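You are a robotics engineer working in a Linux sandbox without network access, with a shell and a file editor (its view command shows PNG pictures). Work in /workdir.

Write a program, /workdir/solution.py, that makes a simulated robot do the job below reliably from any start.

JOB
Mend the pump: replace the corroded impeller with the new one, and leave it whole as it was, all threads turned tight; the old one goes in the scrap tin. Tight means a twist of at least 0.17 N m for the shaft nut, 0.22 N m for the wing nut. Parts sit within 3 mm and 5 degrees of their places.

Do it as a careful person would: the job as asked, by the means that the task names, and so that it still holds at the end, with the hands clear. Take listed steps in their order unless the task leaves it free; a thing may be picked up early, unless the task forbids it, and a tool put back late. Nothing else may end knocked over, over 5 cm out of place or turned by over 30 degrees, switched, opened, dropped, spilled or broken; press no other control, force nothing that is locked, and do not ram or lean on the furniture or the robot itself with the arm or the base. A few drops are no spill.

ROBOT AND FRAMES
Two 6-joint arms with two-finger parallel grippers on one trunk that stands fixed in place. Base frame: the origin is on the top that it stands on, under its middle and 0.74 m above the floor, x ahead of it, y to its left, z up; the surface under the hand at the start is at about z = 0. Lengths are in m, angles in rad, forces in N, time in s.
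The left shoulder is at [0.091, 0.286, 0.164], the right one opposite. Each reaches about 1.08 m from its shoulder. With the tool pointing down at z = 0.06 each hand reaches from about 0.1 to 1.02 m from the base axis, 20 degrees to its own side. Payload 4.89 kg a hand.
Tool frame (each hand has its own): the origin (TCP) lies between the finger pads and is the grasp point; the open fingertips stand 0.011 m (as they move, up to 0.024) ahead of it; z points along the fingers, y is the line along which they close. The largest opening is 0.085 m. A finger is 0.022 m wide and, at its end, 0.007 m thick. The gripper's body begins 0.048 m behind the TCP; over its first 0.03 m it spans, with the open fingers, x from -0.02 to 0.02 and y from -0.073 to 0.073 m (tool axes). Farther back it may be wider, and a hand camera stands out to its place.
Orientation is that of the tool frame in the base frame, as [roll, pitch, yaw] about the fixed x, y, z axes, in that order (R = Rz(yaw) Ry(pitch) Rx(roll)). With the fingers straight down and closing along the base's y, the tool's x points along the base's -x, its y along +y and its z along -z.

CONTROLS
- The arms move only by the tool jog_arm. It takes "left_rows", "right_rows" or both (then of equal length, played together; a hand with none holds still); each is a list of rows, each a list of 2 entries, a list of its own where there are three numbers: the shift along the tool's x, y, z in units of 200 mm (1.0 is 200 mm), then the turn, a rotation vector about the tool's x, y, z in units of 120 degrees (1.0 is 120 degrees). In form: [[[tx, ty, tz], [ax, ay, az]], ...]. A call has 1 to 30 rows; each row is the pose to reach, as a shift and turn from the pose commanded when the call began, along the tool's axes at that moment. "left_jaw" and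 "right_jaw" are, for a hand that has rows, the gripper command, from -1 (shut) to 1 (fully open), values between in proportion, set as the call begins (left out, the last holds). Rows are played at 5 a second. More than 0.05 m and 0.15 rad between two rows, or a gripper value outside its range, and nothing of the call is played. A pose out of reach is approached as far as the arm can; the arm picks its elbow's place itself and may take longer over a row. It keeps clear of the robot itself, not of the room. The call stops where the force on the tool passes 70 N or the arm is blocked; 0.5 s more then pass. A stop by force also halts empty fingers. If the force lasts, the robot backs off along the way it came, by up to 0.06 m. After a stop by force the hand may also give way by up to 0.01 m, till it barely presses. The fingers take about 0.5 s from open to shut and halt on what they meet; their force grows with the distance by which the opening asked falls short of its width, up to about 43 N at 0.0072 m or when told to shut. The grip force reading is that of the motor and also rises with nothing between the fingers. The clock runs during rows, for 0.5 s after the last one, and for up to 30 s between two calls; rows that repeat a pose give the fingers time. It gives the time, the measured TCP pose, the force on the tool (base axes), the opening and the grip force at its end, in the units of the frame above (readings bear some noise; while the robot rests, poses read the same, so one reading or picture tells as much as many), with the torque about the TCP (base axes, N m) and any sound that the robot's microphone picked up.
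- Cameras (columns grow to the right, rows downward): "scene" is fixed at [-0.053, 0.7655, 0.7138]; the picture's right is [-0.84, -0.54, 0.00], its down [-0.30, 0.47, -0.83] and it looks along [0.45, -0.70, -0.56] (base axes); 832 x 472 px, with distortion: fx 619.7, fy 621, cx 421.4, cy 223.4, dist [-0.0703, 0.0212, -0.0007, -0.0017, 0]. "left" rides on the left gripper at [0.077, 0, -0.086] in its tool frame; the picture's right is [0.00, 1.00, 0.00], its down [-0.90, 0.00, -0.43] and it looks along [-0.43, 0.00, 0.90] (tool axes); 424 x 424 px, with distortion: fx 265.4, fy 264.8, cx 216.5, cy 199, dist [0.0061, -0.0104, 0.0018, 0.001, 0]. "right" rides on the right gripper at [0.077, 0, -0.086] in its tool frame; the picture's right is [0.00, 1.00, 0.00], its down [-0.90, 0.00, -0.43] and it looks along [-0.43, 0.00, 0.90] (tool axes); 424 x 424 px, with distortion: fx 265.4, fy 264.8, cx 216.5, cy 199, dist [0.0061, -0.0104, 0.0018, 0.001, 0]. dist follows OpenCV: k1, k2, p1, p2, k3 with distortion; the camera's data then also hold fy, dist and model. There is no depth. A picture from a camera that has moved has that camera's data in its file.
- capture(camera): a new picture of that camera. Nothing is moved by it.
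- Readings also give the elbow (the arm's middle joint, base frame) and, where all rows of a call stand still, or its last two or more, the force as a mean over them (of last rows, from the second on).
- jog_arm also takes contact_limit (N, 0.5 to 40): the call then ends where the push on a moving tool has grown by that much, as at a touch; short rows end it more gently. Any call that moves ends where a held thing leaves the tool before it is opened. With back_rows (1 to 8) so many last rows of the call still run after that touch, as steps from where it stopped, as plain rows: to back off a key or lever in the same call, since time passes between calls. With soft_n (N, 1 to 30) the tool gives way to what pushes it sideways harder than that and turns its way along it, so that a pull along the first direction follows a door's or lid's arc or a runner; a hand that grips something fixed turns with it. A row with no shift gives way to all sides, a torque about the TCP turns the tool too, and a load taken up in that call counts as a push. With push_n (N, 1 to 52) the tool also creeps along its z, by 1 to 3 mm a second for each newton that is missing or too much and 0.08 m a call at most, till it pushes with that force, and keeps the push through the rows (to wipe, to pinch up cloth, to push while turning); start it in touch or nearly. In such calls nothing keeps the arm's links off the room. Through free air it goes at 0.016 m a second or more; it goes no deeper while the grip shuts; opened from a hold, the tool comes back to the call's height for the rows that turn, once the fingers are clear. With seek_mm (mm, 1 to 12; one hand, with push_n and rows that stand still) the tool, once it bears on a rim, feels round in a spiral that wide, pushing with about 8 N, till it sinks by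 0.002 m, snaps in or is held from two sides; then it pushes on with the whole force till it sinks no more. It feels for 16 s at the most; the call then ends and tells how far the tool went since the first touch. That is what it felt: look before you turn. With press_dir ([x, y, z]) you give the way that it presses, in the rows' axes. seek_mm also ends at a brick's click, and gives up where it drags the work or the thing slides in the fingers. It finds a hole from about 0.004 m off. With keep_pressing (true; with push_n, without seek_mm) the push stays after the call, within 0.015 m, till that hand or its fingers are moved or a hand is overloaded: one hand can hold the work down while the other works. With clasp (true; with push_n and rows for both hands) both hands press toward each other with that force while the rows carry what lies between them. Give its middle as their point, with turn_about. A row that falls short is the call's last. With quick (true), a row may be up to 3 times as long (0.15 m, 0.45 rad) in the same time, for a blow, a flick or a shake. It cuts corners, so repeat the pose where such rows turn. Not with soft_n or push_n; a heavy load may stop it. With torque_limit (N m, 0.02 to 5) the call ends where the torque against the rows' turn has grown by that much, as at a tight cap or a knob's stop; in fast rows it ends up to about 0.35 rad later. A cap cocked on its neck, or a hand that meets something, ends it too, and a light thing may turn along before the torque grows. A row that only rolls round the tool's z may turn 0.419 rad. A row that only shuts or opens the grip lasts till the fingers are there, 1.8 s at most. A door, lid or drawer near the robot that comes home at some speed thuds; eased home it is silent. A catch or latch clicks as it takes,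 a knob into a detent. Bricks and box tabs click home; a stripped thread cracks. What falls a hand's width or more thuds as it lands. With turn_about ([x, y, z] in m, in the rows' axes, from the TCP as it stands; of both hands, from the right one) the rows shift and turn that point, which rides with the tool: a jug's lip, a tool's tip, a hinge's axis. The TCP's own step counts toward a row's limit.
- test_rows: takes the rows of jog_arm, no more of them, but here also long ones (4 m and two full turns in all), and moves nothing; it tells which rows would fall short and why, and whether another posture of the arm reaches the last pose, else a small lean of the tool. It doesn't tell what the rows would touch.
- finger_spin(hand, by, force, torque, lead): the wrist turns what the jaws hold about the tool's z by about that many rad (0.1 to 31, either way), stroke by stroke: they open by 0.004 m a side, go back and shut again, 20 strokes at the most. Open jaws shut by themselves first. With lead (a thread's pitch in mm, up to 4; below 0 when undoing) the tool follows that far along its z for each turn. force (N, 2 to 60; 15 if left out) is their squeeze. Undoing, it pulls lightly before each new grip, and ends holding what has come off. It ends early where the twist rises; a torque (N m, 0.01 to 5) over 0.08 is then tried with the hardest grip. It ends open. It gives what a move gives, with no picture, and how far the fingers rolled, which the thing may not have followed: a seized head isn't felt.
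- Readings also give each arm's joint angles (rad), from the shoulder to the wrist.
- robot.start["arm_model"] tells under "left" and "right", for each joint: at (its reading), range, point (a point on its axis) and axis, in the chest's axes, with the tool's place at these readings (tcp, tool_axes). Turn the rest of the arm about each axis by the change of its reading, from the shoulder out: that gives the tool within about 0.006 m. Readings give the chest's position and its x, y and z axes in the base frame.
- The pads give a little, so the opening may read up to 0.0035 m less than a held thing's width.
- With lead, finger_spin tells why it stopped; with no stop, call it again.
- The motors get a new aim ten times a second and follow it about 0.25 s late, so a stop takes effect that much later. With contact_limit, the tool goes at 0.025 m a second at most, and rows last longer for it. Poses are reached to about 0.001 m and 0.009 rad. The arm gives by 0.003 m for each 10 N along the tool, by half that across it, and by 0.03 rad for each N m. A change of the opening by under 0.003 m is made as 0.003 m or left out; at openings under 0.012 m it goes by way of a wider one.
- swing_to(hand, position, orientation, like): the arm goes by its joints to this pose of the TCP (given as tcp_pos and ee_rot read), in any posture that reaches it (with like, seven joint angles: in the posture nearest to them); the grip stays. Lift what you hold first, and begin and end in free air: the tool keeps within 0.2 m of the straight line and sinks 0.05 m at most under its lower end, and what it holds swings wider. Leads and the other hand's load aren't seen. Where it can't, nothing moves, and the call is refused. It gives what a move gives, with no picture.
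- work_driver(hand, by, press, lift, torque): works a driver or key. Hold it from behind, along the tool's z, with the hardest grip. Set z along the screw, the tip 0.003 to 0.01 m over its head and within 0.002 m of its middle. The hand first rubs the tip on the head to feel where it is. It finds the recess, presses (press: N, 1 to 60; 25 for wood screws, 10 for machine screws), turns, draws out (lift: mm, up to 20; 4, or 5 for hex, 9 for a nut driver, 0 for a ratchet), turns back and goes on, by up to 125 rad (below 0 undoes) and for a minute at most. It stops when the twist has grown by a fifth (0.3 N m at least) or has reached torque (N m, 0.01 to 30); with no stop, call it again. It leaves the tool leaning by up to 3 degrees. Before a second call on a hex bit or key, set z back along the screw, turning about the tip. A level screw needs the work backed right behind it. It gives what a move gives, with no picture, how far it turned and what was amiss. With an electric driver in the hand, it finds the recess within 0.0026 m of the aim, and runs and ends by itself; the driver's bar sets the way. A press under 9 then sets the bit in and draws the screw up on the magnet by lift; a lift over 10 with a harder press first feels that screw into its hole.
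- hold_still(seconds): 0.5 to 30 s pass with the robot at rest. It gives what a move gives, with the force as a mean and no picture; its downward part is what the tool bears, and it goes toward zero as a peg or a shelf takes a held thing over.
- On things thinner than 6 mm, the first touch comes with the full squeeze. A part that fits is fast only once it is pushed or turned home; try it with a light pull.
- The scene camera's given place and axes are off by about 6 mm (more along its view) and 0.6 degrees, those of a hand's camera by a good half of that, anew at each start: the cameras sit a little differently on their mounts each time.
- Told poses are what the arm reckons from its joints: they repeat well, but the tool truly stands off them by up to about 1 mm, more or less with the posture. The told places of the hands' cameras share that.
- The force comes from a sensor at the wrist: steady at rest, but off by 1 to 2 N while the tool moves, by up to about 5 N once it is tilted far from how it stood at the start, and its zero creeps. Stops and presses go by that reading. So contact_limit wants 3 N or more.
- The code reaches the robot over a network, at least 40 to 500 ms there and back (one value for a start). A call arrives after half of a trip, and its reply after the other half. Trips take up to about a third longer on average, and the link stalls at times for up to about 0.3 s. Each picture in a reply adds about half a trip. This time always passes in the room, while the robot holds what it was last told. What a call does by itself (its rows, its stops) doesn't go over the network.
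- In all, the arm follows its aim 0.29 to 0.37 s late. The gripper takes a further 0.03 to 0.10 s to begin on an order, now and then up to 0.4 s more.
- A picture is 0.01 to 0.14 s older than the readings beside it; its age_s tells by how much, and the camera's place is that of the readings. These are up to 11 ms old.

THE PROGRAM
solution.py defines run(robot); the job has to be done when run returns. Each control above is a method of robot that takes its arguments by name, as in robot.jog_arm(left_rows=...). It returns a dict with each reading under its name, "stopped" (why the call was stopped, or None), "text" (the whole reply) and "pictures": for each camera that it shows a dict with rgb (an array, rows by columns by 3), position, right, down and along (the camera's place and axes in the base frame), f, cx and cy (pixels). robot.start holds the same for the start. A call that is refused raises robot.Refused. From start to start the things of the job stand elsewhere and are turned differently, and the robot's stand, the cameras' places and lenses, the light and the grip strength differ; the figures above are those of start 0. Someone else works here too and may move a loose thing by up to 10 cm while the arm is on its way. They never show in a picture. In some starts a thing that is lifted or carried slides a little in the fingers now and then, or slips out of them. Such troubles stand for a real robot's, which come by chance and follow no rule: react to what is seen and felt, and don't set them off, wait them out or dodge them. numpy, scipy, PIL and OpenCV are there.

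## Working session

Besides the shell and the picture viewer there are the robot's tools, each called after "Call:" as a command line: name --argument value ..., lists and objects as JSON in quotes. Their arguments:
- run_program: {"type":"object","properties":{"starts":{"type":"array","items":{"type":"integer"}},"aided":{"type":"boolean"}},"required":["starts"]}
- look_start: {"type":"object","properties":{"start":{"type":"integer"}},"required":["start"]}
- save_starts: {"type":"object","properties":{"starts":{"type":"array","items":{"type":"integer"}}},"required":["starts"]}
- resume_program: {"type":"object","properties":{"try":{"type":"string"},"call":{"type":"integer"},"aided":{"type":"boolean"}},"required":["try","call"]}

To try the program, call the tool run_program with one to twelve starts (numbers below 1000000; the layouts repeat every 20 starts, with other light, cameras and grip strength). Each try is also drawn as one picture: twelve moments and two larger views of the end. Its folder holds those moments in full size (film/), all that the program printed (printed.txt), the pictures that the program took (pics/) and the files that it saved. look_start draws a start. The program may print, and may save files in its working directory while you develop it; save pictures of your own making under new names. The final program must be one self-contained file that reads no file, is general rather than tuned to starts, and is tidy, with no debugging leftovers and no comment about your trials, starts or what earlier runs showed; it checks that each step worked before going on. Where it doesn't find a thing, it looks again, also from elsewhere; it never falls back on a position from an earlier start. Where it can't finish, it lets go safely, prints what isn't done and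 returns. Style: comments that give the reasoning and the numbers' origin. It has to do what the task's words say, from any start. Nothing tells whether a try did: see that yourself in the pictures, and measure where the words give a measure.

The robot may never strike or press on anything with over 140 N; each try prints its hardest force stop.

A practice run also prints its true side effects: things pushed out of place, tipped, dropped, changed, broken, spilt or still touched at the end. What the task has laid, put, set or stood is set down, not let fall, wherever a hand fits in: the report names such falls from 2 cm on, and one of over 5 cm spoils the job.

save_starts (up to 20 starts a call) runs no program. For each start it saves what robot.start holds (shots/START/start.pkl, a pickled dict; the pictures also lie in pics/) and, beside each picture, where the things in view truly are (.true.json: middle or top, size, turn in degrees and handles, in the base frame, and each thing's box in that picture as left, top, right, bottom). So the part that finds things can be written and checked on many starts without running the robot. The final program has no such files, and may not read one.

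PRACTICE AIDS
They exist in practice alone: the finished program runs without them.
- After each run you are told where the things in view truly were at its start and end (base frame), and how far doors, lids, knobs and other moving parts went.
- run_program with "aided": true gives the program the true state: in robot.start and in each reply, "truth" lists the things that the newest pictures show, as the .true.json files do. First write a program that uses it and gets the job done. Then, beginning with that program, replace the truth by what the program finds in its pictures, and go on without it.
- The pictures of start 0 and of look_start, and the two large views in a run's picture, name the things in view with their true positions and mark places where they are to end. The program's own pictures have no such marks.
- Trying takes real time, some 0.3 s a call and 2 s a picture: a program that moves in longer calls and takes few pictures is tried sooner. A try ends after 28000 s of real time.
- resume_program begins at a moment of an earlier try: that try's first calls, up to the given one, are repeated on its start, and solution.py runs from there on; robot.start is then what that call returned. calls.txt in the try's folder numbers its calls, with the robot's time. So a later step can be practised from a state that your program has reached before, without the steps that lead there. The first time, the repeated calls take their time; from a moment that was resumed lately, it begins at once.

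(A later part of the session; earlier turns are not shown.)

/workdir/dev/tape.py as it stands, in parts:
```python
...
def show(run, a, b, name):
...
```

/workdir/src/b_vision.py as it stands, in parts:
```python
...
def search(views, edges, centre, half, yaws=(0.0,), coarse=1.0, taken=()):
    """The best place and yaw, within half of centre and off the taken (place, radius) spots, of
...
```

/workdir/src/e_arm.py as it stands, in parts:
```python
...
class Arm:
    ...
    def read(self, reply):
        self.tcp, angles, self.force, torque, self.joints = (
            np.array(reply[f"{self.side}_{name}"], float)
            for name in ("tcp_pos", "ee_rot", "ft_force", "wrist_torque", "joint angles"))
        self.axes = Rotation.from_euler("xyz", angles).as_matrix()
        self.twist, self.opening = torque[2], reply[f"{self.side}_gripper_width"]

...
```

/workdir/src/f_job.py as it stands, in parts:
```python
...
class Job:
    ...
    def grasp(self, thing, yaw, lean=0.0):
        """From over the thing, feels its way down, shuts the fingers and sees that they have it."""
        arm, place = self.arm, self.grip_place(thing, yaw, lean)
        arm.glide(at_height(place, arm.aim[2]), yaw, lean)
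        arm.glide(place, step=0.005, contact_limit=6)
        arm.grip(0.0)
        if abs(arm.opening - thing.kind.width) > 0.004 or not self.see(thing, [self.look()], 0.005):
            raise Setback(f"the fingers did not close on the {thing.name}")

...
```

```bash
cd /workdir && cat > dev/tight.py <<'EOF'
import re, glob, sys, numpy as np
for f in sorted(glob.glob('/workdir/runs/%s_start*/log.txt' % sys.argv[1])):
    L = [l.strip() for l in open(f)]; on = None; tot = {}; bare = ''
    for l in L:
        if l.startswith('EXPERIMENT'): bare = '' if 'END' in l else 'BARE'
        m = re.match(r'> (\w+) ?(?:<(.*?) \[)?', l)
        if m and m[1] in ('run_down', 'tighten'): on = m[1]; name = m[2][0] + m[2][-1]; out = []; prev = None; tot[name] = 0 if on == 'run_down' else tot[name]; t0 = tot[name]; continue
        if on and ((m and m[1] == 'confirm') or l.startswith('!!')):
            if on == 'tighten' and (len(sys.argv) < 3 or re.search(sys.argv[2], bare + name)): print(f.split('/')[-2][9:], bare, name, 'g%s' % g, 'from %.0f to %.0f:' % (t0, tot[name]), ' '.join(out), l[:40] if l[0] == '!' else '')
            on = None; continue
        m = re.search(r'\] y(\S+) F \[(.*?)\] Tz (\S+) w (\S+) g (\S+).*TRUE-NUT z (\S+) yaw (\S+)', l)
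        if on and m:
            y = float(m[7]); F = np.array(m[2].split(), float)
            if prev is not None: d = (prev - y + 40) % 360 - 40; tot[name] += d
            prev = y
            if float(m[5]) > 10: g = m[5]
            if on == 'tighten' and '{}' in l and float(m[5]) > 10: out.append('%d:%d' % (tot[name] - t0, 100 * float(m[3])) + ('(%.0fN)' % np.hypot(*F[:2]) if np.hypot(*F[:2]) > 8 else ''))
EOF
python dev/tight.py 014 BARE | cut -c1-420; echo;  python dev/tight.py 014 '^w' | cut -c1-330
```

```text
21 BARE w1 g38.5 from 1967 to 1981: 0:14 0:9 0:11 0:16 2:20 5:27 8:25 10:28 10:24 10:17 13:28 15:62 15:160 
21 BARE st g38.9 from 1897 to 1904: 4:23 7:46 7:38 7:25 7:25 7:14 7:4 7:17 7:33 7:41 7:34 7:27 7:21 7:12 7:8 
24 BARE w1 g40.8 from 1968 to 1982: 0:13 0:9 0:8 0:19 2:20 5:26 8:28 11:27 11:22 11:18 13:28 14:81 14:175 
24 BARE st g40.8 from 1897 to 1902: 4:22 5:40 5:32 5:27 5:17 5:12 5:9 5:28 5:47 5:35 5:30 5:22 5:14 5:2 5:20 
28 BARE w1 g39.5 from 1969 to 1982: 0:13 0:9 0:8 0:19 2:22 4:22 7:28 10:28 10:24 10:16 12:27 14:73 14:174 
28 BARE st g40.2 from 1892 to 1905: 3:20 7:25 11:23 13:32 13:40 13:32 13:26 13:18 13:13 13:6 13:23 13:42 13:38 13:31 13:22 

20  w1 g36.6 from 2014 to 2031: 0:18 0:12 0:13 0:17 0:30 1:27 1:23 1:43 3:56 6:47 10:56 13:71 17:100 
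20  w2 g36.5 from 1966 to 2020: 4:14 8:17 11:19 11:15 11:10 11:17 13:16 16:18 18:23 21:26 24:22 24:27 24:15 26:22 29:28 32:45 36:46 40:41 43:25 47:42 50:86 54:81 
20  w3 g36.9 from 1975 to 2021: 4:10 8:14 12:15 13:16 13:11 13:11 13:13 15:19 17:23 19:25 20:23 20:23 21:19 25:43 28:35 31:56 35:67 38:38 42:75 46:96 
23  w1 g35.6 from 2019 to 2025: 0:9 0:9 0:13 0:17 0:21 0:24 0:19 1:26 3:73 6:84 
23  w2 g36.1 from 1962 to 2023: 4:11 7:13 11:15 15:11 17:10 17:7 17:8 18:13 19:15 22:20 25:19 28:16 30:16 31:22 31:18 32:32 36:39 39:47 43:40 46:24 50:48 54:52 57:64 60:71 
23  w3 g36.2 from 1975 to 2024: 3:6 7:9 11:13 14:14 14:10 14:6 14:11 15:15 18:18 20:26 22:18 22:22 22:22 24:31 28:38 31:32 35:28 38:35 42:66 45:62 49:71 
24  w1 g41.0 from 2018 to 2032: 0:10 0:5 0:4 0:17 0:23 1:18 1:21 1:38 3:63 6:61 10:64 14:75 
24  w2 g40.6 from 1959 to 2021: 4:5 8:6 12:11 15:13 16:9 16:5 16:6 17:13 20:12 23:16 26:18 29:24 32:27 33:15 33:13 34:19 37:34 40:22 44:51 47:41 51:32 54:37 58:71 62:83 
24  w3 g41.0 from 1974 to 2019: 3:4 7:9 11:13 14:11 14:6 14:7 14:9 15:15 18:20 20:17 22:22 22:20 23:14 25:21 28:23 31:31 35:55 38:54 42:47 45:87 
26  w1 g40.7 from 2015 to 2025: 0:14 0:2 0:9 0:18 0:22 0:23 0:18 1:39 3:32 6:66 10:70 
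26  w2 g40.9 from 1956 to 2025: 4:9 8:9 12:13 15:16 18:11 18:10 18:8 18:12 20:16 24:19 27:17 29:23 32:22 35:23 35:19 35:19 37:27 40:20 44:39 47:37 51:36 54:69 58:48 62:51 65:65 69:106 
26  w3 g41.1 from 1972 to 2021: 3:5 7:11 12:12 15:13 15:10 15:7 15:12 16:20 18:16 21:25 23:25 23:16 23:15 25:21 28:37 32:38 35:47 38:33 42:49 46:73 49:95 
28  w1 g39.6 from 2018 to 2031: 0:13 0:6 0:10 0:17 0:28 0:24 0:22 0:27 2:68 5:54 9:71 13:77 
28  w2 g40.3 from 1963 to 2020: 3:13 7:10 9:16 9:8 9:7 10:9 12:16 15:16 18:19 21:18 23:18 26:15 26:14 26:16 28:28 32:18 35:41 39:49 42:24 46:42 50:69 53:44 57:88 
28  w3 g40.0 from 1971 to 2023: 4:5 8:8 11:10 15:13 15:11 16:8 16:7 16:16 18:17 21:21 23:23 25:21 25:13 25:19 28:32 31:30 34:49 38:61 42:44 45:57 49:63 52:76 
33  w1 g45.0 from 2018 to 2024: 0:17 0:8 0:5 0:14 0:28 0:22 0:19 0:23 2:69 6:69 
33  w2 g44.9 from 1961 to 2019: 4:13 8:10 12:15 15:12 19:10 19:10 19:7 19:11 21:20 23:20 26:19 29:18 32:22 32:24 32:22 33:14 37:40 40:21 44:21 47:61 51:42 54:79 58:86 
33  w3 g44.8 from 1970 to 2021: 4:6 8:11 12:12 16:15 18:19 19:12 19:10 19:12 20:21 23:23 25:26 27:27 27:25 27:20 30:28 33:33 36:35 40:63 43:44 47:80 50:75 
34  w1 g35.9 from 2016 to 2026: 0:15 0:2 0:9 0:18 0:22 0:17 0:18 1:35 3:55 6:69 10:86 
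34  w2 g36.1 from 1963 to 2017: 3:11 7:13 11:16 15:11 16:11 16:10 16:7 16:13 19:15 22:18 25:20 27:26 28:19 28:19 29:25 32:21 36:30 39:33 43:54 46:63 50:56 53:75 
34  w3 g35.6 from 1974 to 2023: 4:5 8:8 11:10 15:13 15:8 15:4 15:9 16:13 18:17 20:22 22:19 22:21 23:16 24:34 28:35 32:38 35:54 38:37 42:56 46:61 49:70 
35  w1 g38.0 from 2016 to 2022: 0:13 0:8 0:7 0:16 0:26 0:20 0:20 0:23 3:66 6:72 
35  w2 g37.9 from 1963 to 2016: 3:4 7:10 11:13 15:10 16:9 16:8 16:6 16:10 19:15 22:16 25:20 27:20 28:24 28:11 28:20 32:25 35:35 39:34 42:56 46:49 50:55 53:82 
35  w3 g38.0 from 1973 to 1973:  !! Setback: the fingers did not close on
35  w3 g37.9 from 1973 to 2022: 3:6 7:10 11:12 13:11 13:7 13:7 13:11 15:14 18:18 20:25 22:22 22:12 22:11 25:24 28:38 31:50 35:57 38:68 42:60 45:65 49:72 
37  w1 g43.8 from 2015 to 2025: 0:14 0:13 0:11 0:17 0:30 0:22 0:21 0:28 3:53 6:70 10:68 
37  w2 g43.8 from 1963 to 2017: 4:11 8:14 11:14 14:14 14:11 14:7 14:15 16:15 19:23 22:23 26:22 28:26 29:27 29:23 29:21 33:17 36:39 40:50 43:34 47:43 51:60 54:87 
37  w3 g43.7 from 1976 to 2018: 4:15 8:15 11:15 11:14 11:9 11:14 12:18 14:18 17:26 19:26 19:21 20:17 21:28 25:39 28:49 31:56 35:51 38:77 42:88 
```

```bash
cd /workdir && python dev/tight.py 014 '^s' | cut -c1-330; grep -c . runs/014_*/log.txt | head -0; for s in runs/014_*; do echo $s $(grep '^!!' $s/log.txt | uniq | cut -c1-90 | tr '\n' '|' | cut -c1-400); done
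```

```text
20  st g36.6 from 1910 to 1928: 2:16 2:15 5:20 7:23 10:25 12:39 15:34 16:42 17:30 17:16 17:17 17:19 17:6 17:31 17:45 17:42 18:36 
23  st g35.6 from 1910 to 1928: 3:19 7:16 9:23 12:33 15:28 17:30 17:35 17:15 17:19 17:17 17:5 17:21 17:31 18:35 18:26 
24  st g40.5 from 1909 to 1929: 4:16 7:17 8:17 8:13 8:-3 8:19 10:26 13:33 16:32 18:36 18:27 19:26 19:21 19:15 19:6 19:16 19:36 19:40 19:25 20:23 
26  st g41.2 from 1911 to 1929: 4:15 7:22 10:24 13:34 15:33 16:23 17:32 17:23 17:11 17:9 17:12 17:28 17:45 17:38 17:30 18:12 
28  st g39.6 from 1919 to 1933: 4:27 7:28 10:43 13:37 13:22 13:23 13:22 13:18 13:11 13:19 13:32 14:28 14:26 14:23 14:21 
31  st g37.7 from 1914 to 1924: 3:12 6:36 6:15 7:19 7:4 7:-6 7:11 7:26 8:24 10:39 10:22 10:16 10:16 10:7 10:6 10:25 
33  st g44.7 from 1908 to 1930: 3:14 6:15 9:17 12:28 14:34 17:42 20:44 22:48 
34  st g35.4 from 1914 to 1926: 4:16 8:30 11:28 11:31 11:17 11:20 11:3 11:-2 12:22 12:38 12:31 12:31 12:26 12:15 12:8 12:9 
35  st g38.0 from 1908 to 1928: 3:15 7:11 11:20 13:32 16:33 18:33 18:27 19:17 19:23 19:12 19:-5 19:20 19:36 19:39 19:25 20:26 20:8 
37  st g44.5 from 1897 to 1915: 3:20 7:10 11:31 12:32 12:24 13:18 13:6 13:17 13:27 16:39 18:51 
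runs/014_start20 !! Setback: the shaft nut does not take its thread|
runs/014_start21 !! Setback: the hand met something on its way|!! GiveUp: the hand met something on its way|
runs/014_start23 !! Setback: the fingers did not close on the new impeller|!! Setback: the shaft nut has slid in the fingers|
runs/014_start24 !! Setback: stopped in row 5 (left hand): the held thing left the tool; the commanded pose|!! Setback: the wing nut 1 found no level place to rest|
runs/014_start26
runs/014_start28 !! Setback: the wing nut 2 has slid in the fingers|
runs/014_start31 !! Setback: the new impeller does not go in|!! Setback: stopped in row 5 (left hand): the arm was blocked (upper arm on something outs|!! Setback: stopped in row 2 (left hand): the arm was blocked (upper arm on something outs|!! Setback: stopped in row 1 (left hand): the arm was blocked (upper arm on something outs|!! GiveUp: stopped in row 1 (left hand): the arm was blocked (upper arm on somethin
runs/014_start33 !! Setback: the fingers did not close on the new impeller|
runs/014_start34 !! Setback: the wing nut 3 has slid in the fingers|
runs/014_start35 !! Setback: the wing nut 1 has slid in the fingers|!! Setback: the fingers did not close on the wing nut 3|
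runs/014_start37 !! Setback: the wing nut 3 has slid in the fingers|
runs/014_start39 !! Setback: stopped in row 6 (left hand): the held thing left the tool; the commanded pose|!! GiveUp: the new impeller is nowhere to be seen|
```

```bash
cd /workdir && python - <<'EOF'
import re
L = open('runs/014_start24/log.txt').read().split('\n')
idx = [i for i, l in enumerate(L) if l.startswith('> start_nut <wing nut 1')]
for i in idx[:1] + idx[-1:]:
    print('-----')
    for l in L[i:i + 75]:
        m = re.search(r"^#(\d+).*?(\{.*?\}) \[(.*?)\] y(\S+) F \[(.*?)\] Tz (\S+) w (\S+) g (\S+) ?(STOP)?.*?(TRUE.*)?$", l)
        if m:
            if "'jaw': 0.08" in m[2] and 'quick' in m[2]: continue
            print(m[1], m[3].split()[2], m[4], 'F', m[5].split()[2], 'T', m[6], m[7], m[9] or '', (m[10] or '')[5:])
        elif l[:1] in '>=': print(l[:40])
EOF
```

```text
-----
> start_nut <wing nut 1 [0.4809 0.2999 0
> insert <wing nut 1 [0.4809 0.2999 0.  
252 0.2272 0.206 F -0.6 T -0.02 0.018  IN-HAND [-0.4 -0.6 26.2] tilt 0 yaw 0
253 0.2264 1.224 F -0.5 T -0.01 0.018  IN-HAND [-0.3 -0.3 26.4] tilt 0 yaw -0
> check_hold
255 0.2049 1.222 F 0.2 T -0.01 0.018  IN-HAND [-0.1 -0.3 25.9] tilt 0 yaw 0
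256 0.1969 1.222 F 0.5 T 0.01 0.018 STOP IN-HAND [-0.5 -0.2 25.9] tilt 0 yaw 0
257 0.1965 -1.922 F 2.8 T 0.04 0.018  IN-HAND [-0.4  0.  26.5] tilt 0 yaw 0
258 0.1965 -1.922 F -10.1 T 0.05 0.018  IN-HAND [-0.3  0.1 26.5] tilt 0 yaw 0
= pulled_free False
259 0.1966 -1.925 F 0. T 0.0 0.0456  
> run_down <wing nut 1 [0.4141 0.1499 0.
261 0.2074 -1.915 F 0. T 0.02 0.0041  NUT z 0.169 yaw 70
263 0.2065 -1.915 F -0.5 T 0.02 0.0041  NUT z 0.169 yaw -110
265 0.2059 -1.918 F -0.2 T 0.02 0.0041  NUT z 0.168 yaw 70
267 0.2051 -1.920 F 0.2 T 0.03 0.0041  NUT z 0.167 yaw -110
269 0.2046 -1.920 F 0.2 T 0.02 0.0041  NUT z 0.167 yaw 70
271 0.2039 -1.916 F 0.1 T 0.02 0.0041  NUT z 0.166 yaw -110
273 0.204 -1.922 F 3.4 T 0.04 0.0041  NUT z 0.166 yaw 70
275 0.203 -1.924 F 0.4 T 0.03 0.0041  NUT z 0.165 yaw -110
277 0.2024 -1.919 F 0.1 T 0.02 0.0041  NUT z 0.164 yaw 70
279 0.2014 -1.917 F -0.1 T 0.02 0.0041  NUT z 0.164 yaw -110
281 0.2007 -1.709 F 0.2 T -0.21 0.0041 STOP NUT z 0.163 yaw 82
282 0.2006 -1.699 F 0.1 T -0.01 0.0459  NUT z 0.163 yaw 82
283 0.2382 -1.699 F -0.2 T -0.02 0.0459  NUT z 0.163 yaw 82
> confirm <wing nut 1 [0.4141 0.1499 0.1
> tighten <wing nut 1 [0.4139 0.1497 0.1
> hover_at_pump <wing nut 1 [0.4139 0.14
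> grasp <wing nut 1 [0.4141 0.1499 0.163
287 0.2388 1.437 F -0.2 T -0.03 0.0459  NUT z 0.163 yaw 82
288 0.189 1.428 F 0.2 T 0.0 0.0459  NUT z 0.163 yaw 82
289 0.1887 1.428 F 0.2 T -0.02 0.018  NUT z 0.163 yaw 82
291 0.1887 1.364 F 0.6 T 0.13 0.018  NUT z 0.163 yaw 82
292 0.1887 1.295 F 0.3 T 0.09 0.0177  NUT z 0.163 yaw 82
293 0.1887 1.220 F 0.4 T 0.08 0.0177  NUT z 0.163 yaw 82
294 0.1887 1.158 F 0.3 T 0.19 0.0173  NUT z 0.163 yaw 82
295 0.1887 1.089 F 0.2 T 0.2 0.0177  NUT z 0.163 yaw 80
296 0.1887 1.020 F 0.3 T 0.26 0.0177  NUT z 0.163 yaw 77
297 0.1886 0.948 F 0.5 T 0.28 0.0177  NUT z 0.163 yaw 74
298 0.1886 0.882 F 0.3 T 0.27 0.0177  NUT z 0.163 yaw 71
299 0.1886 0.812 F 0.2 T 0.22 0.018  NUT z 0.163 yaw 71
300 0.1886 0.740 F 0.6 T 0.18 0.018  NUT z 0.163 yaw 71
301 0.1886 0.669 F 0.2 T 0.29 0.018  NUT z 0.163 yaw 69
302 0.1886 0.615 F 0. T 0.81 0.018  NUT z 0.163 yaw 68
303 0.1886 0.576 F -0.1 T 1.75 0.019  NUT z 0.163 yaw 68
304 0.1885 0.524 F 0.5 T 0.0 0.0462  NUT z 0.163 yaw 68
305 0.2381 0.524 F -0.9 T -0.01 0.0462  NUT z 0.163 yaw 68
> confirm <wing nut 1 [0.4141 0.1498 0.1
> take_off <wing nut 1 [0.4139 0.15   0.
> unscrew <wing nut 1 [0.4139 0.15   0.1
> hover_at_pump <wing nut 1 [0.4139 0.15
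-----
> start_nut <wing nut 1 [0.2007 0.1    0
> insert <wing nut 1 [0.2007 0.1    0.  
611 0.2458 -0.372 F -0.6 T -0.02 0.018  IN-HAND [ 0.8 -0.2 24.8] tilt 0 yaw -173
612 0.2461 1.226 F -0.1 T -0.02 0.018  IN-HAND [ 0.5  0.2 25.1] tilt 0 yaw -173
613 0.2257 1.224 F 0.3 T 0.0 0.018  IN-HAND [ 0.5  0.  24.7] tilt 0 yaw -173
> check_hold
615 0.2051 1.224 F 0.5 T -0.01 0.018  IN-HAND [ 0.9  0.3 25.1] tilt 0 yaw -173
616 0.1985 1.224 F -0.1 T -0.01 0.0177 STOP IN-HAND [ 0.7 -0.3 24.5] tilt 0 yaw -172
617 0.2047 1.224 F -0.1 T -0.02 0.0177  IN-HAND [ 0.9 -0.4 24.7] tilt 0 yaw -172
618 0.2055 1.224 F 0.1 T -0.02 0.0177  IN-HAND [ 0.5  0.1 24.5] tilt 0 yaw -172
619 0.1997 1.224 F 0.8 T 0.0 0.0177 STOP IN-HAND [ 0.8 -0.5 24.7] tilt 0 yaw -172
620 0.2044 1.224 F -0.3 T -0.03 0.0177  IN-HAND [ 0.8  0.5 24.4] tilt 0 yaw -172
621 0.2055 1.224 F -0.2 T -0.01 0.0177  IN-HAND [ 0.3  0.3 25.5] tilt 0 yaw -172
622 0.1956 1.224 F 1.1 T -0.03 0.0177 STOP IN-HAND [ 0.4  0.  24.6] tilt 0 yaw -171
623 0.1951 -1.925 F 3.4 T 0.02 0.0177  IN-HAND [ 0.6  0.1 25.1] tilt 0 yaw -171
624 0.1951 -1.927 F -9.2 T -0.04 0.0177  IN-HAND [ 0.6  0.1 25.1] tilt 0 yaw -171
= pulled_free False
625 0.1949 -1.924 F 0.6 T -0.01 0.0462  
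> run_down <wing nut 1 [0.4141 0.1499 0.
627 0.2069 -1.921 F -0.1 T 0.02 0.0041  NUT z 0.169 yaw -110
629 0.2068 -1.920 F 0.3 T 0.02 0.0041  NUT z 0.169 yaw 70
631 0.2058 -1.919 F 0.4 T 0.01 0.0041  NUT z 0.168 yaw -110
633 0.2052 -1.920 F 0.4 T 0.0 0.0041  NUT z 0.167 yaw 70
635 0.2045 -1.919 F 0.6 T 0.01 0.0041  NUT z 0.167 yaw -110
637 0.2037 -1.918 F 0.6 T 0.02 0.0041  NUT z 0.166 yaw 70
639 0.2038 -1.918 F 0.6 T 0.02 0.0041  NUT z 0.165 yaw -110
641 0.2031 -1.920 F 0.6 T 0.01 0.0041  NUT z 0.165 yaw 70
643 0.2021 -1.924 F 1.2 T 0.01 0.0041  NUT z 0.164 yaw -110
645 0.2014 -1.924 F 1.3 T 0.02 0.0041  NUT z 0.164 yaw 70
647 0.2005 -1.915 F 0.5 T 0.04 0.0041  NUT z 0.163 yaw -110
649 0.2009 0.723 F 0.2 T -0.13 0.0041 STOP NUT z 0.163 yaw -139
650 0.2009 0.733 F 0.3 T -0.01 0.0459  NUT z 0.163 yaw -139
651 0.238 0.733 F 0. T -0.01 0.0459  NUT z 0.163 yaw -139
> confirm <wing nut 1 [0.4141 0.1499 0.1
> persist <bound method _wrap.<locals>.g
> put_on <wing nut 2 [0.5403 0.2603 0.  
> pick_up <wing nut 2 [0.5403 0.2603 0. 
653 0.2587 0.725 F -0.1 T -0.03 0.0459  
655 0.0758 1.283 F 0.8 T 0.0 0.0459  
> grasp <wing nut 2 [0.5402 0.2602 0.   
657 0.0761 1.283 F 0.9 T 0.01 0.0459  
658 0.0256 1.283 F 0.7 T -0.01 0.0459  
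659 0.0254 1.276 F 1. T -0.01 0.018  
661 0.0754 1.276 F -0.4 T -0.02 0.018  IN-HAND [ 0.2 -0.6 25.4] tilt 1 yaw -0
> start_nut <wing nut 2 [0.5412 0.2608 0
> insert <wing nut 2 [0.5412 0.2608 0.  
662 0.2465 1.276 F 0.1 T -0.02 0.018  IN-HAND [ 0.5  0.2 25.5] tilt 1 yaw -0
663 0.2447 1.295 F 0.6 T -0.01 0.018  IN-HAND [ 0.3  0.2 25.7] tilt 0 yaw 1
664 0.2251 1.295 F 0.5 T 0.0 0.018  IN-HAND [-0.3  0.4 25.1] tilt 0 yaw 1
> check_hold
666 0.2042 1.295 F 0.6 T 0.0 0.018  IN-HAND [-0.1 -0.2 25.2] tilt 0 yaw 1
667 0.1958 1.295 F 1. T 0.0 0.018 STOP IN-HAND [-0.1 -0.  24.8] tilt 0 yaw 1
```

```bash
cd /workdir && cat > dev/show.py <<'EOF'
import sys, re
# show.py RUN_DIR PATTERN before after [nth]
L = open('/workdir/runs/%s/log.txt' % sys.argv[1]).read().split('\n')
idx = [i for i, l in enumerate(L) if re.search(sys.argv[2], l)]
i = idx[int(sys.argv[5]) if len(sys.argv) > 5 else 0]
for l in L[max(i - int(sys.argv[3]), 0):i + int(sys.argv[4])]:
    if l.startswith('> persist'): continue
    l = re.sub(r'\s+', ' ', l).replace("'", '').replace('contact_limit', 'cl').replace('quick: True', 'q').replace('TRUE-', '')
    l = re.sub(r'STOP [^:]*: ', 'STOP ', l)
    print(l[:200])
EOF
python dev/show.py 014_start21 '^!!' 32 22; echo; python dev/show.py 014_start39 '^!!' 14 22
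```

```text
#452 t=1087.0 l r4 {} [0.2401 0.0508 0.2103] y-1.034 F [-0.2 -0.6 -1.4] Tz 0.01 w 0.0256 g 38.7 IN-HAND [ 0.3 0.2 39.3] tilt 0 yaw -31
#453 t=1093.7 l r30 {cl: 4} [0.2399 0.0508 0.1705] y-1.034 F [ 0.1 -1.1 -1.7] Tz 0.0 w 0.0256 g 38.6 STOP the force on the tool changed by as muc IN-HAND [-0.7 -0.1 39.5] tilt 0 yaw -31
> let_go
#454 t=1095.2 l r3 {jaw: -0.01} [0.2399 0.0506 0.1707] y-1.034 F [-0.3 -1.2 0.2] Tz -0.01 w 0.0419 g 0.1 
#455 t=1097.0 l r5 {} [0.2395 0.0502 0.2208] y-1.034 F [ 0.1 -1.3 -0.5] Tz 0.0 w 0.0419 g 0.1 
> confirm <new impeller [0.2398 0.0505 0.1313] -1.559>
#456 t=1097.0 capture m-c [-0.4 -0.6 0.3]
SEE new impeller True pic 456 agree 0.77 [0.2402 0.0502 0.131 ] -1.551 moved [ 0. -0.1] err [0.2 0.2 0. ] dyaw 1.1 tilt 0
> put_on <shaft nut [ 0.41 -0.0105 0. ] -1.156>
> pick_up <shaft nut [ 0.41 -0.0105 0. ] -1.156>
#457 t=1099.3 l r6 {q, jaw: -0.11} [ 0.4104 -0.0098 0.2206] y-1.149 F [-0.4 -0.9 0. ] Tz -0.01 w 0.038 g 0.0 
#458 t=1101.2 l r5 {} [ 0.4099 -0.01 0.0765] y-1.158 F [-0.2 -1. 0.4] Tz -0.01 w 0.038 g 0.1 
#459 t=1101.2 capture m-c [-0.1 0.5 -0. ]
SEE shaft nut False pic 459 agree 0.08 [ 0.41 -0.0105 0. ] -1.156 moved [0. 0.] err [ 42. -31.5 0. ] dyaw 32.8 tilt 0
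> find <shaft nut [ 0.41 -0.0105 0. ] -1.156>
#460 t=1103.3 l r5 {} [ 0.4098 -0.0098 0.2005] y-1.158 F [-0.2 -0.8 -0.3] Tz -0.01 w 0.038 g 0.1 
#461 t=1104.7 l r3 {q, jaw: 1.0} [ 0.4106 -0.01 0.2003] y-0.643 F [ 0.2 -0.9 -0.4] Tz 0.01 w 0.0848 g 0.0 
#462 t=1104.7 capture m-c [0.6 0.5 0.3]
#463 t=1106.6 l r4 {} [ 0.4096 -0.0097 0.2798] y-0.644 F [ 0. -0.9 -0.3] Tz 0.0 w 0.0848 g 0.0 
#464 t=1108.8 l r7 {q, jaw: 1.0} [ 0.4103 -0.0098 0.2797] y0.955 F [-0.1 -0.6 -0.3] Tz -0.01 w 0.0848 g 0.1 
#465 t=1110.5 l r4 {} [ 0.4101 -0.0101 0.1997] y0.953 F [-0.3 -1. 0.4] Tz 0.01 w 0.0848 g 0.1 
#466 t=1110.5 capture m-c [ 0.1 0.4 -0.3]
SEE shaft nut True pic 466 agree 0.85 [0.368 0.0214 0. ] -1.156 moved [-42. 32.] err [0. 0.4 0. ] dyaw 32.8 tilt 0
#467 t=1112.1 l r2 {} [ 0.4096 -0.0101 0.2397] y0.953 F [-0.2 -1.1 -0.7] Tz -0.01 w 0.0848 g 0.0 
#468 t=1115.7 l r14 {q, jaw: -0.11} [0.3679 0.0216 0.2398] y-2.726 F [ 0.4 -0.9 0.1] Tz 0.01 w 0.038 g 0.1 
#469 t=1117.7 l r6 {} [0.3683 0.0212 0.0763] y-2.725 F [ 0. -1.1 0.4] Tz 0.02 w 0.038 g 0.1 
#470 t=1117.7 capture m-c [ 0.3 -0.2 -0.2]
SEE shaft nut True pic 470 agree 0.67 [0.368 0.0213 0. ] -1.156 moved [-0. -0.2] err [0. 0.3 0. ] dyaw 32.8 tilt 0
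> grasp <shaft nut [0.368 0.0213 0. ] -1.156> -2.7271 0.0000
#471 t=1119.2 l r2 {} [0.3682 0.0212 0.0764] y-2.725 F [-0.1 -1.1 0.2] Tz 0.02 w 0.038 g 0.0 
#472 t=1121.7 l r12 {cl: 6} [0.3684 0.0211 0.0447] y-2.725 F [ 0. -0.7 1.3] Tz 0.02 w 0.038 g 0.4 STOP the force on the tool changed by as much 
!! Setback: the hand met something on its way
!! Setback: the hand met something on its way
!! Setback: the hand met something on its way
> recover <shaft nut [0.368 0.0213 0. ] -1.156>
#473 t=1123.1 l r3 {jaw: -0.11} [0.3684 0.0211 0.0447] y-2.725 F [ 0.2 -0.6 0.8] Tz 0.02 w 0.038 g 0.1 
#474 t=1124.9 l r5 {} [0.3681 0.0213 0.0947] y-2.725 F [ 0.3 -0.9 -0.7] Tz 0.01 w 0.038 g 0.2 
> put_on <shaft nut [0.368 0.0213 0. ] -1.156>
> pick_up <shaft nut [0.368 0.0213 0. ] -1.156>
#475 t=1126.4 l r3 {} [0.3684 0.0209 0.1746] y-2.725 F [-0.3 -1.1 -0.5] Tz -0.02 w 0.038 g 0.1 
#476 t=1127.6 l r2 {q, jaw: -0.11} [0.3678 0.0213 0.1743] y-2.725 F [ 0.2 -1.3 -0.8] Tz 0.0 w 0.038 g 0.0 
#477 t=1129.2 l r4 {} [0.3681 0.021 0.076 ] y-2.732 F [ 0.3 -0.9 0.1] Tz -0.01 w 0.038 g 0.0 
#478 t=1129.2 capture m-c [ 0.1 -0.3 -0.5]
SEE shaft nut True pic 478 agree 0.67 [0.368 0.0212 0. ] -1.156 moved [-0. -0.1] err [-0. 0.2 0. ] dyaw 32.8 tilt 0
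> grasp <shaft nut [0.368 0.0212 0. ] -1.156> -2.7271 0.0000
#479 t=1130.7 l r2 {} [0.3681 0.021 0.0762] y-2.732 F [ 0.4 -1.1 0.3] Tz -0.01 w 0.038 g 0.1 
#480 t=1133.3 l r12 {cl: 6} [0.3682 0.0206 0.0446] y-2.732 F [-0.3 -0.8 1.2] Tz 0.01 w 0.038 g 0.2 STOP the force on the tool changed by as much 
!! Setback: the hand met something on its way
!! Setback: the hand met something on its way
!! Setback: the hand met something on its way
> recover <shaft nut [0.368 0.0212 0. ] -1.156>
#481 t=1134.7 l r3 {jaw: -0.11} [0.3681 0.0207 0.0448] y-2.732 F [ 0. -0.9 0.2] Tz 0.04 w 0.038 g 0.4 
#482 t=1136.5 l r5 {} [0.3678 0.021 0.0945] y-2.732 F [-0.4 -0.6 -0.4] Tz 0.01 w 0.038 g 0.0 

SEE new impeller True pic 251 agree 0.77 [ 0.0869 -0.0648 0. ] -0.557 moved [-40.1 -52.3] err [-0.1 -0.8 0. ] dyaw 0.1 tilt 0
#252 t=605.3 l r3 {q, jaw: -0.01} [ 0.0866 -0.0648 0.1997] y0.231 F [0.5 1.1 0. ] Tz 0.0 w 0.0423 g 0.2 
#253 t=607.0 l r4 {} [ 0.0873 -0.0648 0.089 ] y0.231 F [0. 1.1 0.3] Tz 0.0 w 0.0423 g 0.0 
#254 t=607.0 capture m-c [0.4 0. 0. ]
SEE new impeller True pic 254 agree 0.82 [ 0.0874 -0.0645 0. ] -0.561 moved [0.5 0.3] err [ 0.4 -0.5 0. ] dyaw -0.1 tilt 0
> grasp <new impeller [ 0.0874 -0.0645 0. ] -0.561> 0.2247 0.0000
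#255 t=608.5 l r2 {} [ 0.0873 -0.0647 0.0889] y0.222 F [0. 1.1 0.3] Tz 0.0 w 0.0423 g 0.0 
#256 t=611.6 l r11 {cl: 6} [ 0.087 -0.0649 0.0388] y0.222 F [0.6 0.9 0.4] Tz 0.01 w 0.0423 g 0.0 
#257 t=613.2 l r3 {jaw: -1.0} [ 0.087 -0.0648 0.0388] y0.222 F [0.7 0.5 0.4] Tz 0.0 w 0.0261 g 37.6 
#258 t=613.2 capture m-c [-0.4 -0.3 -0.2]
SEE new impeller True pic 258 agree 0.80 [ 0.0873 -0.0648 0. ] -0.566 moved [-0.1 -0.2] err [0.3 0.2 0. ] dyaw -0.4 tilt 0
#259 t=615.4 l r5 {} [ 0.0876 -0.0646 0.0891] y0.222 F [ 0.1 0.5 -2.4] Tz -0.01 w 0.0261 g 37.6 IN-HAND [-0.5 0.6 39.1] tilt 0 yaw 135
> insert <new impeller [ 0.0873 -0.0648 0. ] -0.566>
#260 t=617.2 l r6 {} [ 0.0873 -0.0642 0.2503] y0.222 F [0.5 0.8 0.3] Tz -0.01 w 0.0 g 27.1 STOP the held thing left the tool; the comman TEXT [heard: thud] IN-HAND [ 7.1 -69.1 249.5] tilt 27 yaw 141
!! Setback: stopped in row 6 (left hand): the held thing left the tool; the commanded pose is now the measured one
!! Setback: stopped in row 6 (left hand): the held thing left the tool; the commanded pose is now the measured one
!! Setback: stopped in row 6 (left hand): the held thing left the tool; the commanded pose is now the measured one
> recover <new impeller [ 0.0879 -0.0646 0.0503] -0.566>
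#261 t=618.7 l r3 {jaw: -0.01} [ 0.0873 -0.0643 0.2502] y0.222 F [0.4 0.6 0. ] Tz 0.01 w 0.0423 g 0.1 
#262 t=620.5 l r5 {} [ 0.0872 -0.0641 0.2999] y0.222 F [0.1 0.5 0. ] Tz 0.0 w 0.0423 g 0.1 
> find <new impeller [ 0.0876 -0.0643 0.2115] -0.566>
#263 t=622.6 l r6 {q, jaw: 1.0} [ 0.0881 -0.0639 0.3008] y-1.240 F [ 0.1 0.3 -0.4] Tz -0.01 w 0.0853 g 0.2 
#264 t=624.2 l r4 {} [ 0.0879 -0.0639 0.2 ] y-1.238 F [0.1 0.7 0.9] Tz 0.0 w 0.0853 g 0.0 
#265 t=624.2 capture m-c [0.3 0.4 0. ]
#266 t=626.0 l r3 {} [ 0.0872 -0.0646 0.2599] y-1.238 F [-0.2 0.6 -0.4] Tz -0.01 w 0.0853 g 0.0 
#267 t=628.3 l r7 {q, jaw: 1.0} [ 0.0872 -0.0645 0.2596] y0.370 F [ 0.1 0.7 -0.3] Tz 0.0 w 0.0853 g 0.1 
#268 t=629.7 l r3 {} [ 0.0873 -0.0644 0.2003] y0.370 F [-0.2 0.5 0.8] Tz 0.0 w 0.0853 g 0.0 
#269 t=629.7 capture m-c [-0.3 -0.1 0.3]
SEE new impeller False pic 269 agree 0.32 [ 0.0876 -0.0643 0. ] -0.566 moved [0. 0.] err [ 3.6 69.7 5. ] dyaw -7.4 tilt 27
#270 t=631.6 l r3 {} [ 0.0873 -0.0645 0.2605] y0.370 F [ 0.2 0.4 -0.1] Tz 0.0 w 0.0853 g 0.0 
#271 t=634.9 l r12 {q, jaw: 1.0} [ 0.0878 -0.0645 0.2603] y-2.833 F [0.4 0.8 0.4] Tz 0.0 w 0.0853 g 0.0 
#272 t=636.4 l r3 {} [ 0.088 -0.0641 0.1998] y-2.831 F [0.2 0.4 0.7] Tz 0.0 w 0.0853 g 0.0 
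#273 t=636.4 capture m-c [ 0.4 0.2 -0.2]
SEE new impeller False pic 273 agree 0.25 [ 0.0876 -0.0643 0. ] -0.566 moved [0. 0.] err [ 3.6 69.7 5. ] dyaw -7.4 tilt 27
> survey
#274 t=639.3 l r8 {} [ 0.0875 -0.0645 0.4599] y-2.840 F [ 0.1 0.4 -0.4] Tz -0.01 w 0.0853 g 0.0 
```

```bash
cd /workdir && python dev/show.py 014_start31 '^!!.*arm was blocked' 8 6; grep -n "free_spot\|SEE diff\|SEE new\|SEE corr" runs/014_start31/log.txt | cut -c1-170;  python dev/show.py 014_start31 '^> insert <new' 0 48 | grep STOP
```

```text
> find <diffuser plate [0.3705 0.3798 0. ] 0.001>
#408 t=934.3 l r4 {} [0.3703 0.3792 0.1998] y-1.044 F [ 1.7 -1.5 0.8] Tz -0.01 w 0.0624 g 0.1 
#409 t=936.3 l r6 {q, jaw: 1.0} [0.3708 0.3795 0.2 ] y0.317 F [ 1.2 -0.8 1.3] Tz -0.03 w 0.0852 g 0.1 
#410 t=936.3 capture m-c [ 0.3 -0.3 0. ]
#411 t=938.8 l r7 {q, jaw: 1.0} [0.3708 0.3796 0.1998] y1.910 F [ 1.8 -1.3 1.2] Tz -0.02 w 0.0852 g 0.1 
#412 t=938.8 capture m-c [ 0.3 -0.2 -0.2]
SEE diffuser plate True pic 412 agree 0.91 [0.34 0.4242 0. ] 0.001 moved [-30.5 44.4] err [0. 0.2 0. ] dyaw 0.0 tilt 0
#413 t=940.8 l r10 {q, jaw: 0.46} [0.3647 0.39 0.1999] y1.289 F [ 1.5 -0.7 1.4] Tz -0.03 w 0.0624 g 0.0 STOP the arm was blocked (upper arm on someth TEXT [the left upper arm leant on something, up to
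!! Setback: stopped in row 5 (left hand): the arm was blocked (upper arm on something outside); the commanded pose is now the measured one
!! Setback: stopped in row 5 (left hand): the arm was blocked (upper arm on something outside); the commanded pose is now the measured one
!! Setback: stopped in row 5 (left hand): the arm was blocked (upper arm on something outside); the commanded pose is now the measured one
> recover <diffuser plate [0.34 0.4242 0. ] 0.001>
#414 t=942.8 l r3 {jaw: 0.47} [0.3652 0.389 0.2012] y1.283 F [ 1.9 -0.8 1.3] Tz -0.02 w 0.0624 g 0.0 STOP the arm was blocked (upper arm on someth TEXT [the left upper arm leant on something, up to 98
!! Setback: stopped in row 2 (left hand): the arm was blocked (upper arm on something outside); the commanded pose is now the measured one
38:SEE new impeller True pic 30 agree 0.60 [0.0192 0.1121 0.    ] -0.411 moved [-280.8   12.1] err [0.2 0.1 0. ] dyaw -0.5 tilt 0
39:= free_spot [ 0.25 -0.23  0.  ]
40:= free_spot [0.37 0.38 0.  ]
41:= free_spot [0.47 0.38 0.  ]
42:= free_spot [0.54 0.39 0.  ]
43:= free_spot [0.58 0.45 0.  ]
44:= free_spot [ 0.32 -0.33  0.  ]
262:SEE diffuser plate True pic 178 agree 0.90 [0.24   0.1998 0.1485] -0.000 moved [-0.1 -0.1] err [-0.  -0.2  0.5] dyaw -0.0 tilt 0
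268:SEE diffuser plate True pic 182 agree 0.80 [0.2398 0.2    0.1485] -0.000 moved [-0.2  0.2] err [-0.2 -0.   0.5] dyaw -0.0 tilt 0
281:SEE diffuser plate True pic 191 agree 0.90 [0.3705 0.3798 0.    ] 0.001 moved [-0.  -0.1] err [ 0.5 -0.2  0. ] dyaw 0.0 tilt 0
339:SEE corroded impeller True pic 228 agree 0.83 [0.2398 0.2002 0.131 ] -0.174 moved [-0.3  0.3] err [-0.2  0.2  0. ] dyaw -10.0 tilt 0
345:SEE corroded impeller True pic 232 agree 0.79 [0.24   0.2003 0.131 ] 0.033 moved [0.3 0.1] err [ 0.  -0.7  0. ] dyaw 1.9 tilt 0
361:SEE corroded impeller True pic 243 agree 0.91 [ 0.2253 -0.0237  0.004 ] -0.017 moved [0.1 0. ] err [0.3 0.3 0. ] dyaw -1.0 tilt 0
372:SEE new impeller True pic 249 agree 0.78 [0.0193 0.1123 0.    ] -0.407 moved [0.1 0.1] err [0.3 0.3 0. ] dyaw -0.3 tilt 0
378:SEE new impeller True pic 253 agree 0.82 [0.02   0.1124 0.    ] -0.411 moved [0.6 0.1] err [-0.  -0.6  0. ] dyaw -0.6 tilt 0
386:SEE new impeller True pic 258 agree 0.82 [0.2398 0.2003 0.192 ] -0.174 moved [-0.1  0.1] err [-0.2  0.3  0. ] dyaw -1.0 tilt 0
431:= free_spot [0.08 0.12 0.  ]
441:SEE new impeller True pic 305 agree 0.79 [0.0805 0.1198 0.    ] -0.166 moved [ 0.  -0.3] err [-0.5 -0.2  0. ] dyaw -0.5 tilt 0
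446:SEE new impeller True pic 307 agree 0.79 [0.0804 0.1197 0.    ] -0.164 moved [-0.1 -0.1] err [-0.6 -0.3  0. ] dyaw -0.4 tilt 0
452:SEE new impeller True pic 311 agree 0.83 [0.0803 0.1196 0.    ] -0.165 moved [-0.1 -0.1] err [ 0.3 -0.4  0. ] dyaw -0.5 tilt 0
460:SEE new impeller True pic 316 agree 0.82 [0.2403 0.1999 0.1918] -0.172 moved [0.1 0. ] err [ 0.3 -0.1 -0.2] dyaw -0.9 tilt 0
483:SEE new impeller True pic 336 agree 0.74 [0.2397 0.2002 0.131 ] -0.091 moved [-0.3  0.3] err [-0.3  0.2  0. ] dyaw 0.8 tilt 0
580:SEE diffuser plate False pic 407 agree 0.02 [0.3705 0.3798 0.    ] 0.001 moved [0. 0.] err [ 30.5 -44.2   0. ] dyaw 0.0 tilt 0
587:SEE diffuser plate True pic 412 agree 0.91 [0.34   0.4242 0.    ] 0.001 moved [-30.5  44.4] err [0.  0.2 0. ] dyaw 0.0 tilt 0
#260 t=627.1 l r30 {cl: 4} [0.24 0.1998 0.1907] y-0.954 F [ 1.5 -1.3 -1.4] Tz -0.01 w 0.026 g 37.9 STOP the force on the tool changed by as muc IN-HAND [ 0.2 0.2 38.7] tilt 0 yaw 46
#263 t=633.8 l r30 {cl: 4} [0.2397 0.2001 0.1914] y-0.953 F [ 1.5 -0.8 -0.6] Tz -0.03 w 0.026 g 37.5 STOP the force on the tool changed by as muc IN-HAND [-0.1 -0. 38.4] tilt 0 yaw 46
#266 t=640.5 l r30 {cl: 4} [0.2402 0.1998 0.1909] y-0.953 F [ 1.4 -0.7 -0.7] Tz -0.02 w 0.026 g 38.0 STOP the force on the tool changed by as muc IN-HAND [ 0.2 0. 38.9] tilt 0 yaw 46
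#269 t=647.2 l r30 {cl: 4} [0.2407 0.2005 0.1928] y-0.954 F [ 1.2 -0.9 -1. ] Tz -0.03 w 0.026 g 37.9 STOP the force on the tool changed by as muc IN-HAND [ 0.4 0.3 38.8] tilt 0 yaw 46
#272 t=654.1 l r30 {cl: 4} [0.2399 0.1998 0.1908] y-0.953 F [ 1. -1. -1.2] Tz -0.02 w 0.026 g 37.7 STOP the force on the tool changed by as muc IN-HAND [-0.1 0.3 38.8] tilt 0 yaw 46
#275 t=660.9 l r30 {cl: 4} [0.2401 0.1997 0.1906] y-0.892 F [ 0.6 -0.5 -0.7] Tz -0.03 w 0.026 g 38.0 STOP the force on the tool changed by as muc IN-HAND [ 0.5 0.1 38.6] tilt 0 yaw 45
#278 t=667.7 l r30 {cl: 4} [0.24 0.1998 0.1911] y-1.011 F [ 1.3 -1. -0.8] Tz -0.01 w 0.026 g 37.4 STOP the force on the tool changed by as muc IN-HAND [-0. -0. 39.1] tilt 1 yaw 45
#281 t=673.9 l r30 {cl: 4} [0.2404 0.202 0.1945] y-0.950 F [ 2.1 -0.7 -0.9] Tz -0.01 w 0.026 g 38.0 STOP the force on the tool changed by as muc IN-HAND [ 0.4 -0.3 38.5] tilt 0 yaw 45
#284 t=680.0 l r30 {cl: 4} [0.2399 0.198 0.1946] y-0.957 F [ 2. -1.6 -0.6] Tz -0.02 w 0.026 g 38.3 STOP the force on the tool changed by as muc IN-HAND [-0.1 0.3 38.6] tilt 0 yaw 45
#287 t=686.1 l r30 {cl: 4} [0.2384 0.201 0.1945] y-0.948 F [ 1.6 -0.9 -0.5] Tz -0.01 w 0.026 g 38.3 STOP the force on the tool changed by as muc IN-HAND [ 0.3 -0.5 38.5] tilt 0 yaw 45
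#290 t=692.2 l r30 {cl: 4} [0.2421 0.1996 0.1945] y-0.957 F [ 1.3 -1.5 -0.5] Tz -0.03 w 0.026 g 38.0 STOP the force on the tool changed by as muc IN-HAND [ 0.5 0. 38.5] tilt 0 yaw 45
#293 t=698.7 l r30 {cl: 4} [0.2391 0.2007 0.1919] y-0.953 F [ 2.2 -3.1 -0.8] Tz -0.01 w 0.026 g 37.7 STOP the force on the tool changed by as muc IN-HAND [ 0.6 0. 38.9] tilt 1 yaw 46
#296 t=705.3 l r30 {cl: 4} [0.2407 0.1989 0.1934] y-0.954 F [ 1.7 -1. -0.8] Tz -0.02 w 0.026 g 37.9 STOP the force on the tool changed by as muc IN-HAND [-0.1 0.2 38.4] tilt 1 yaw 46
```

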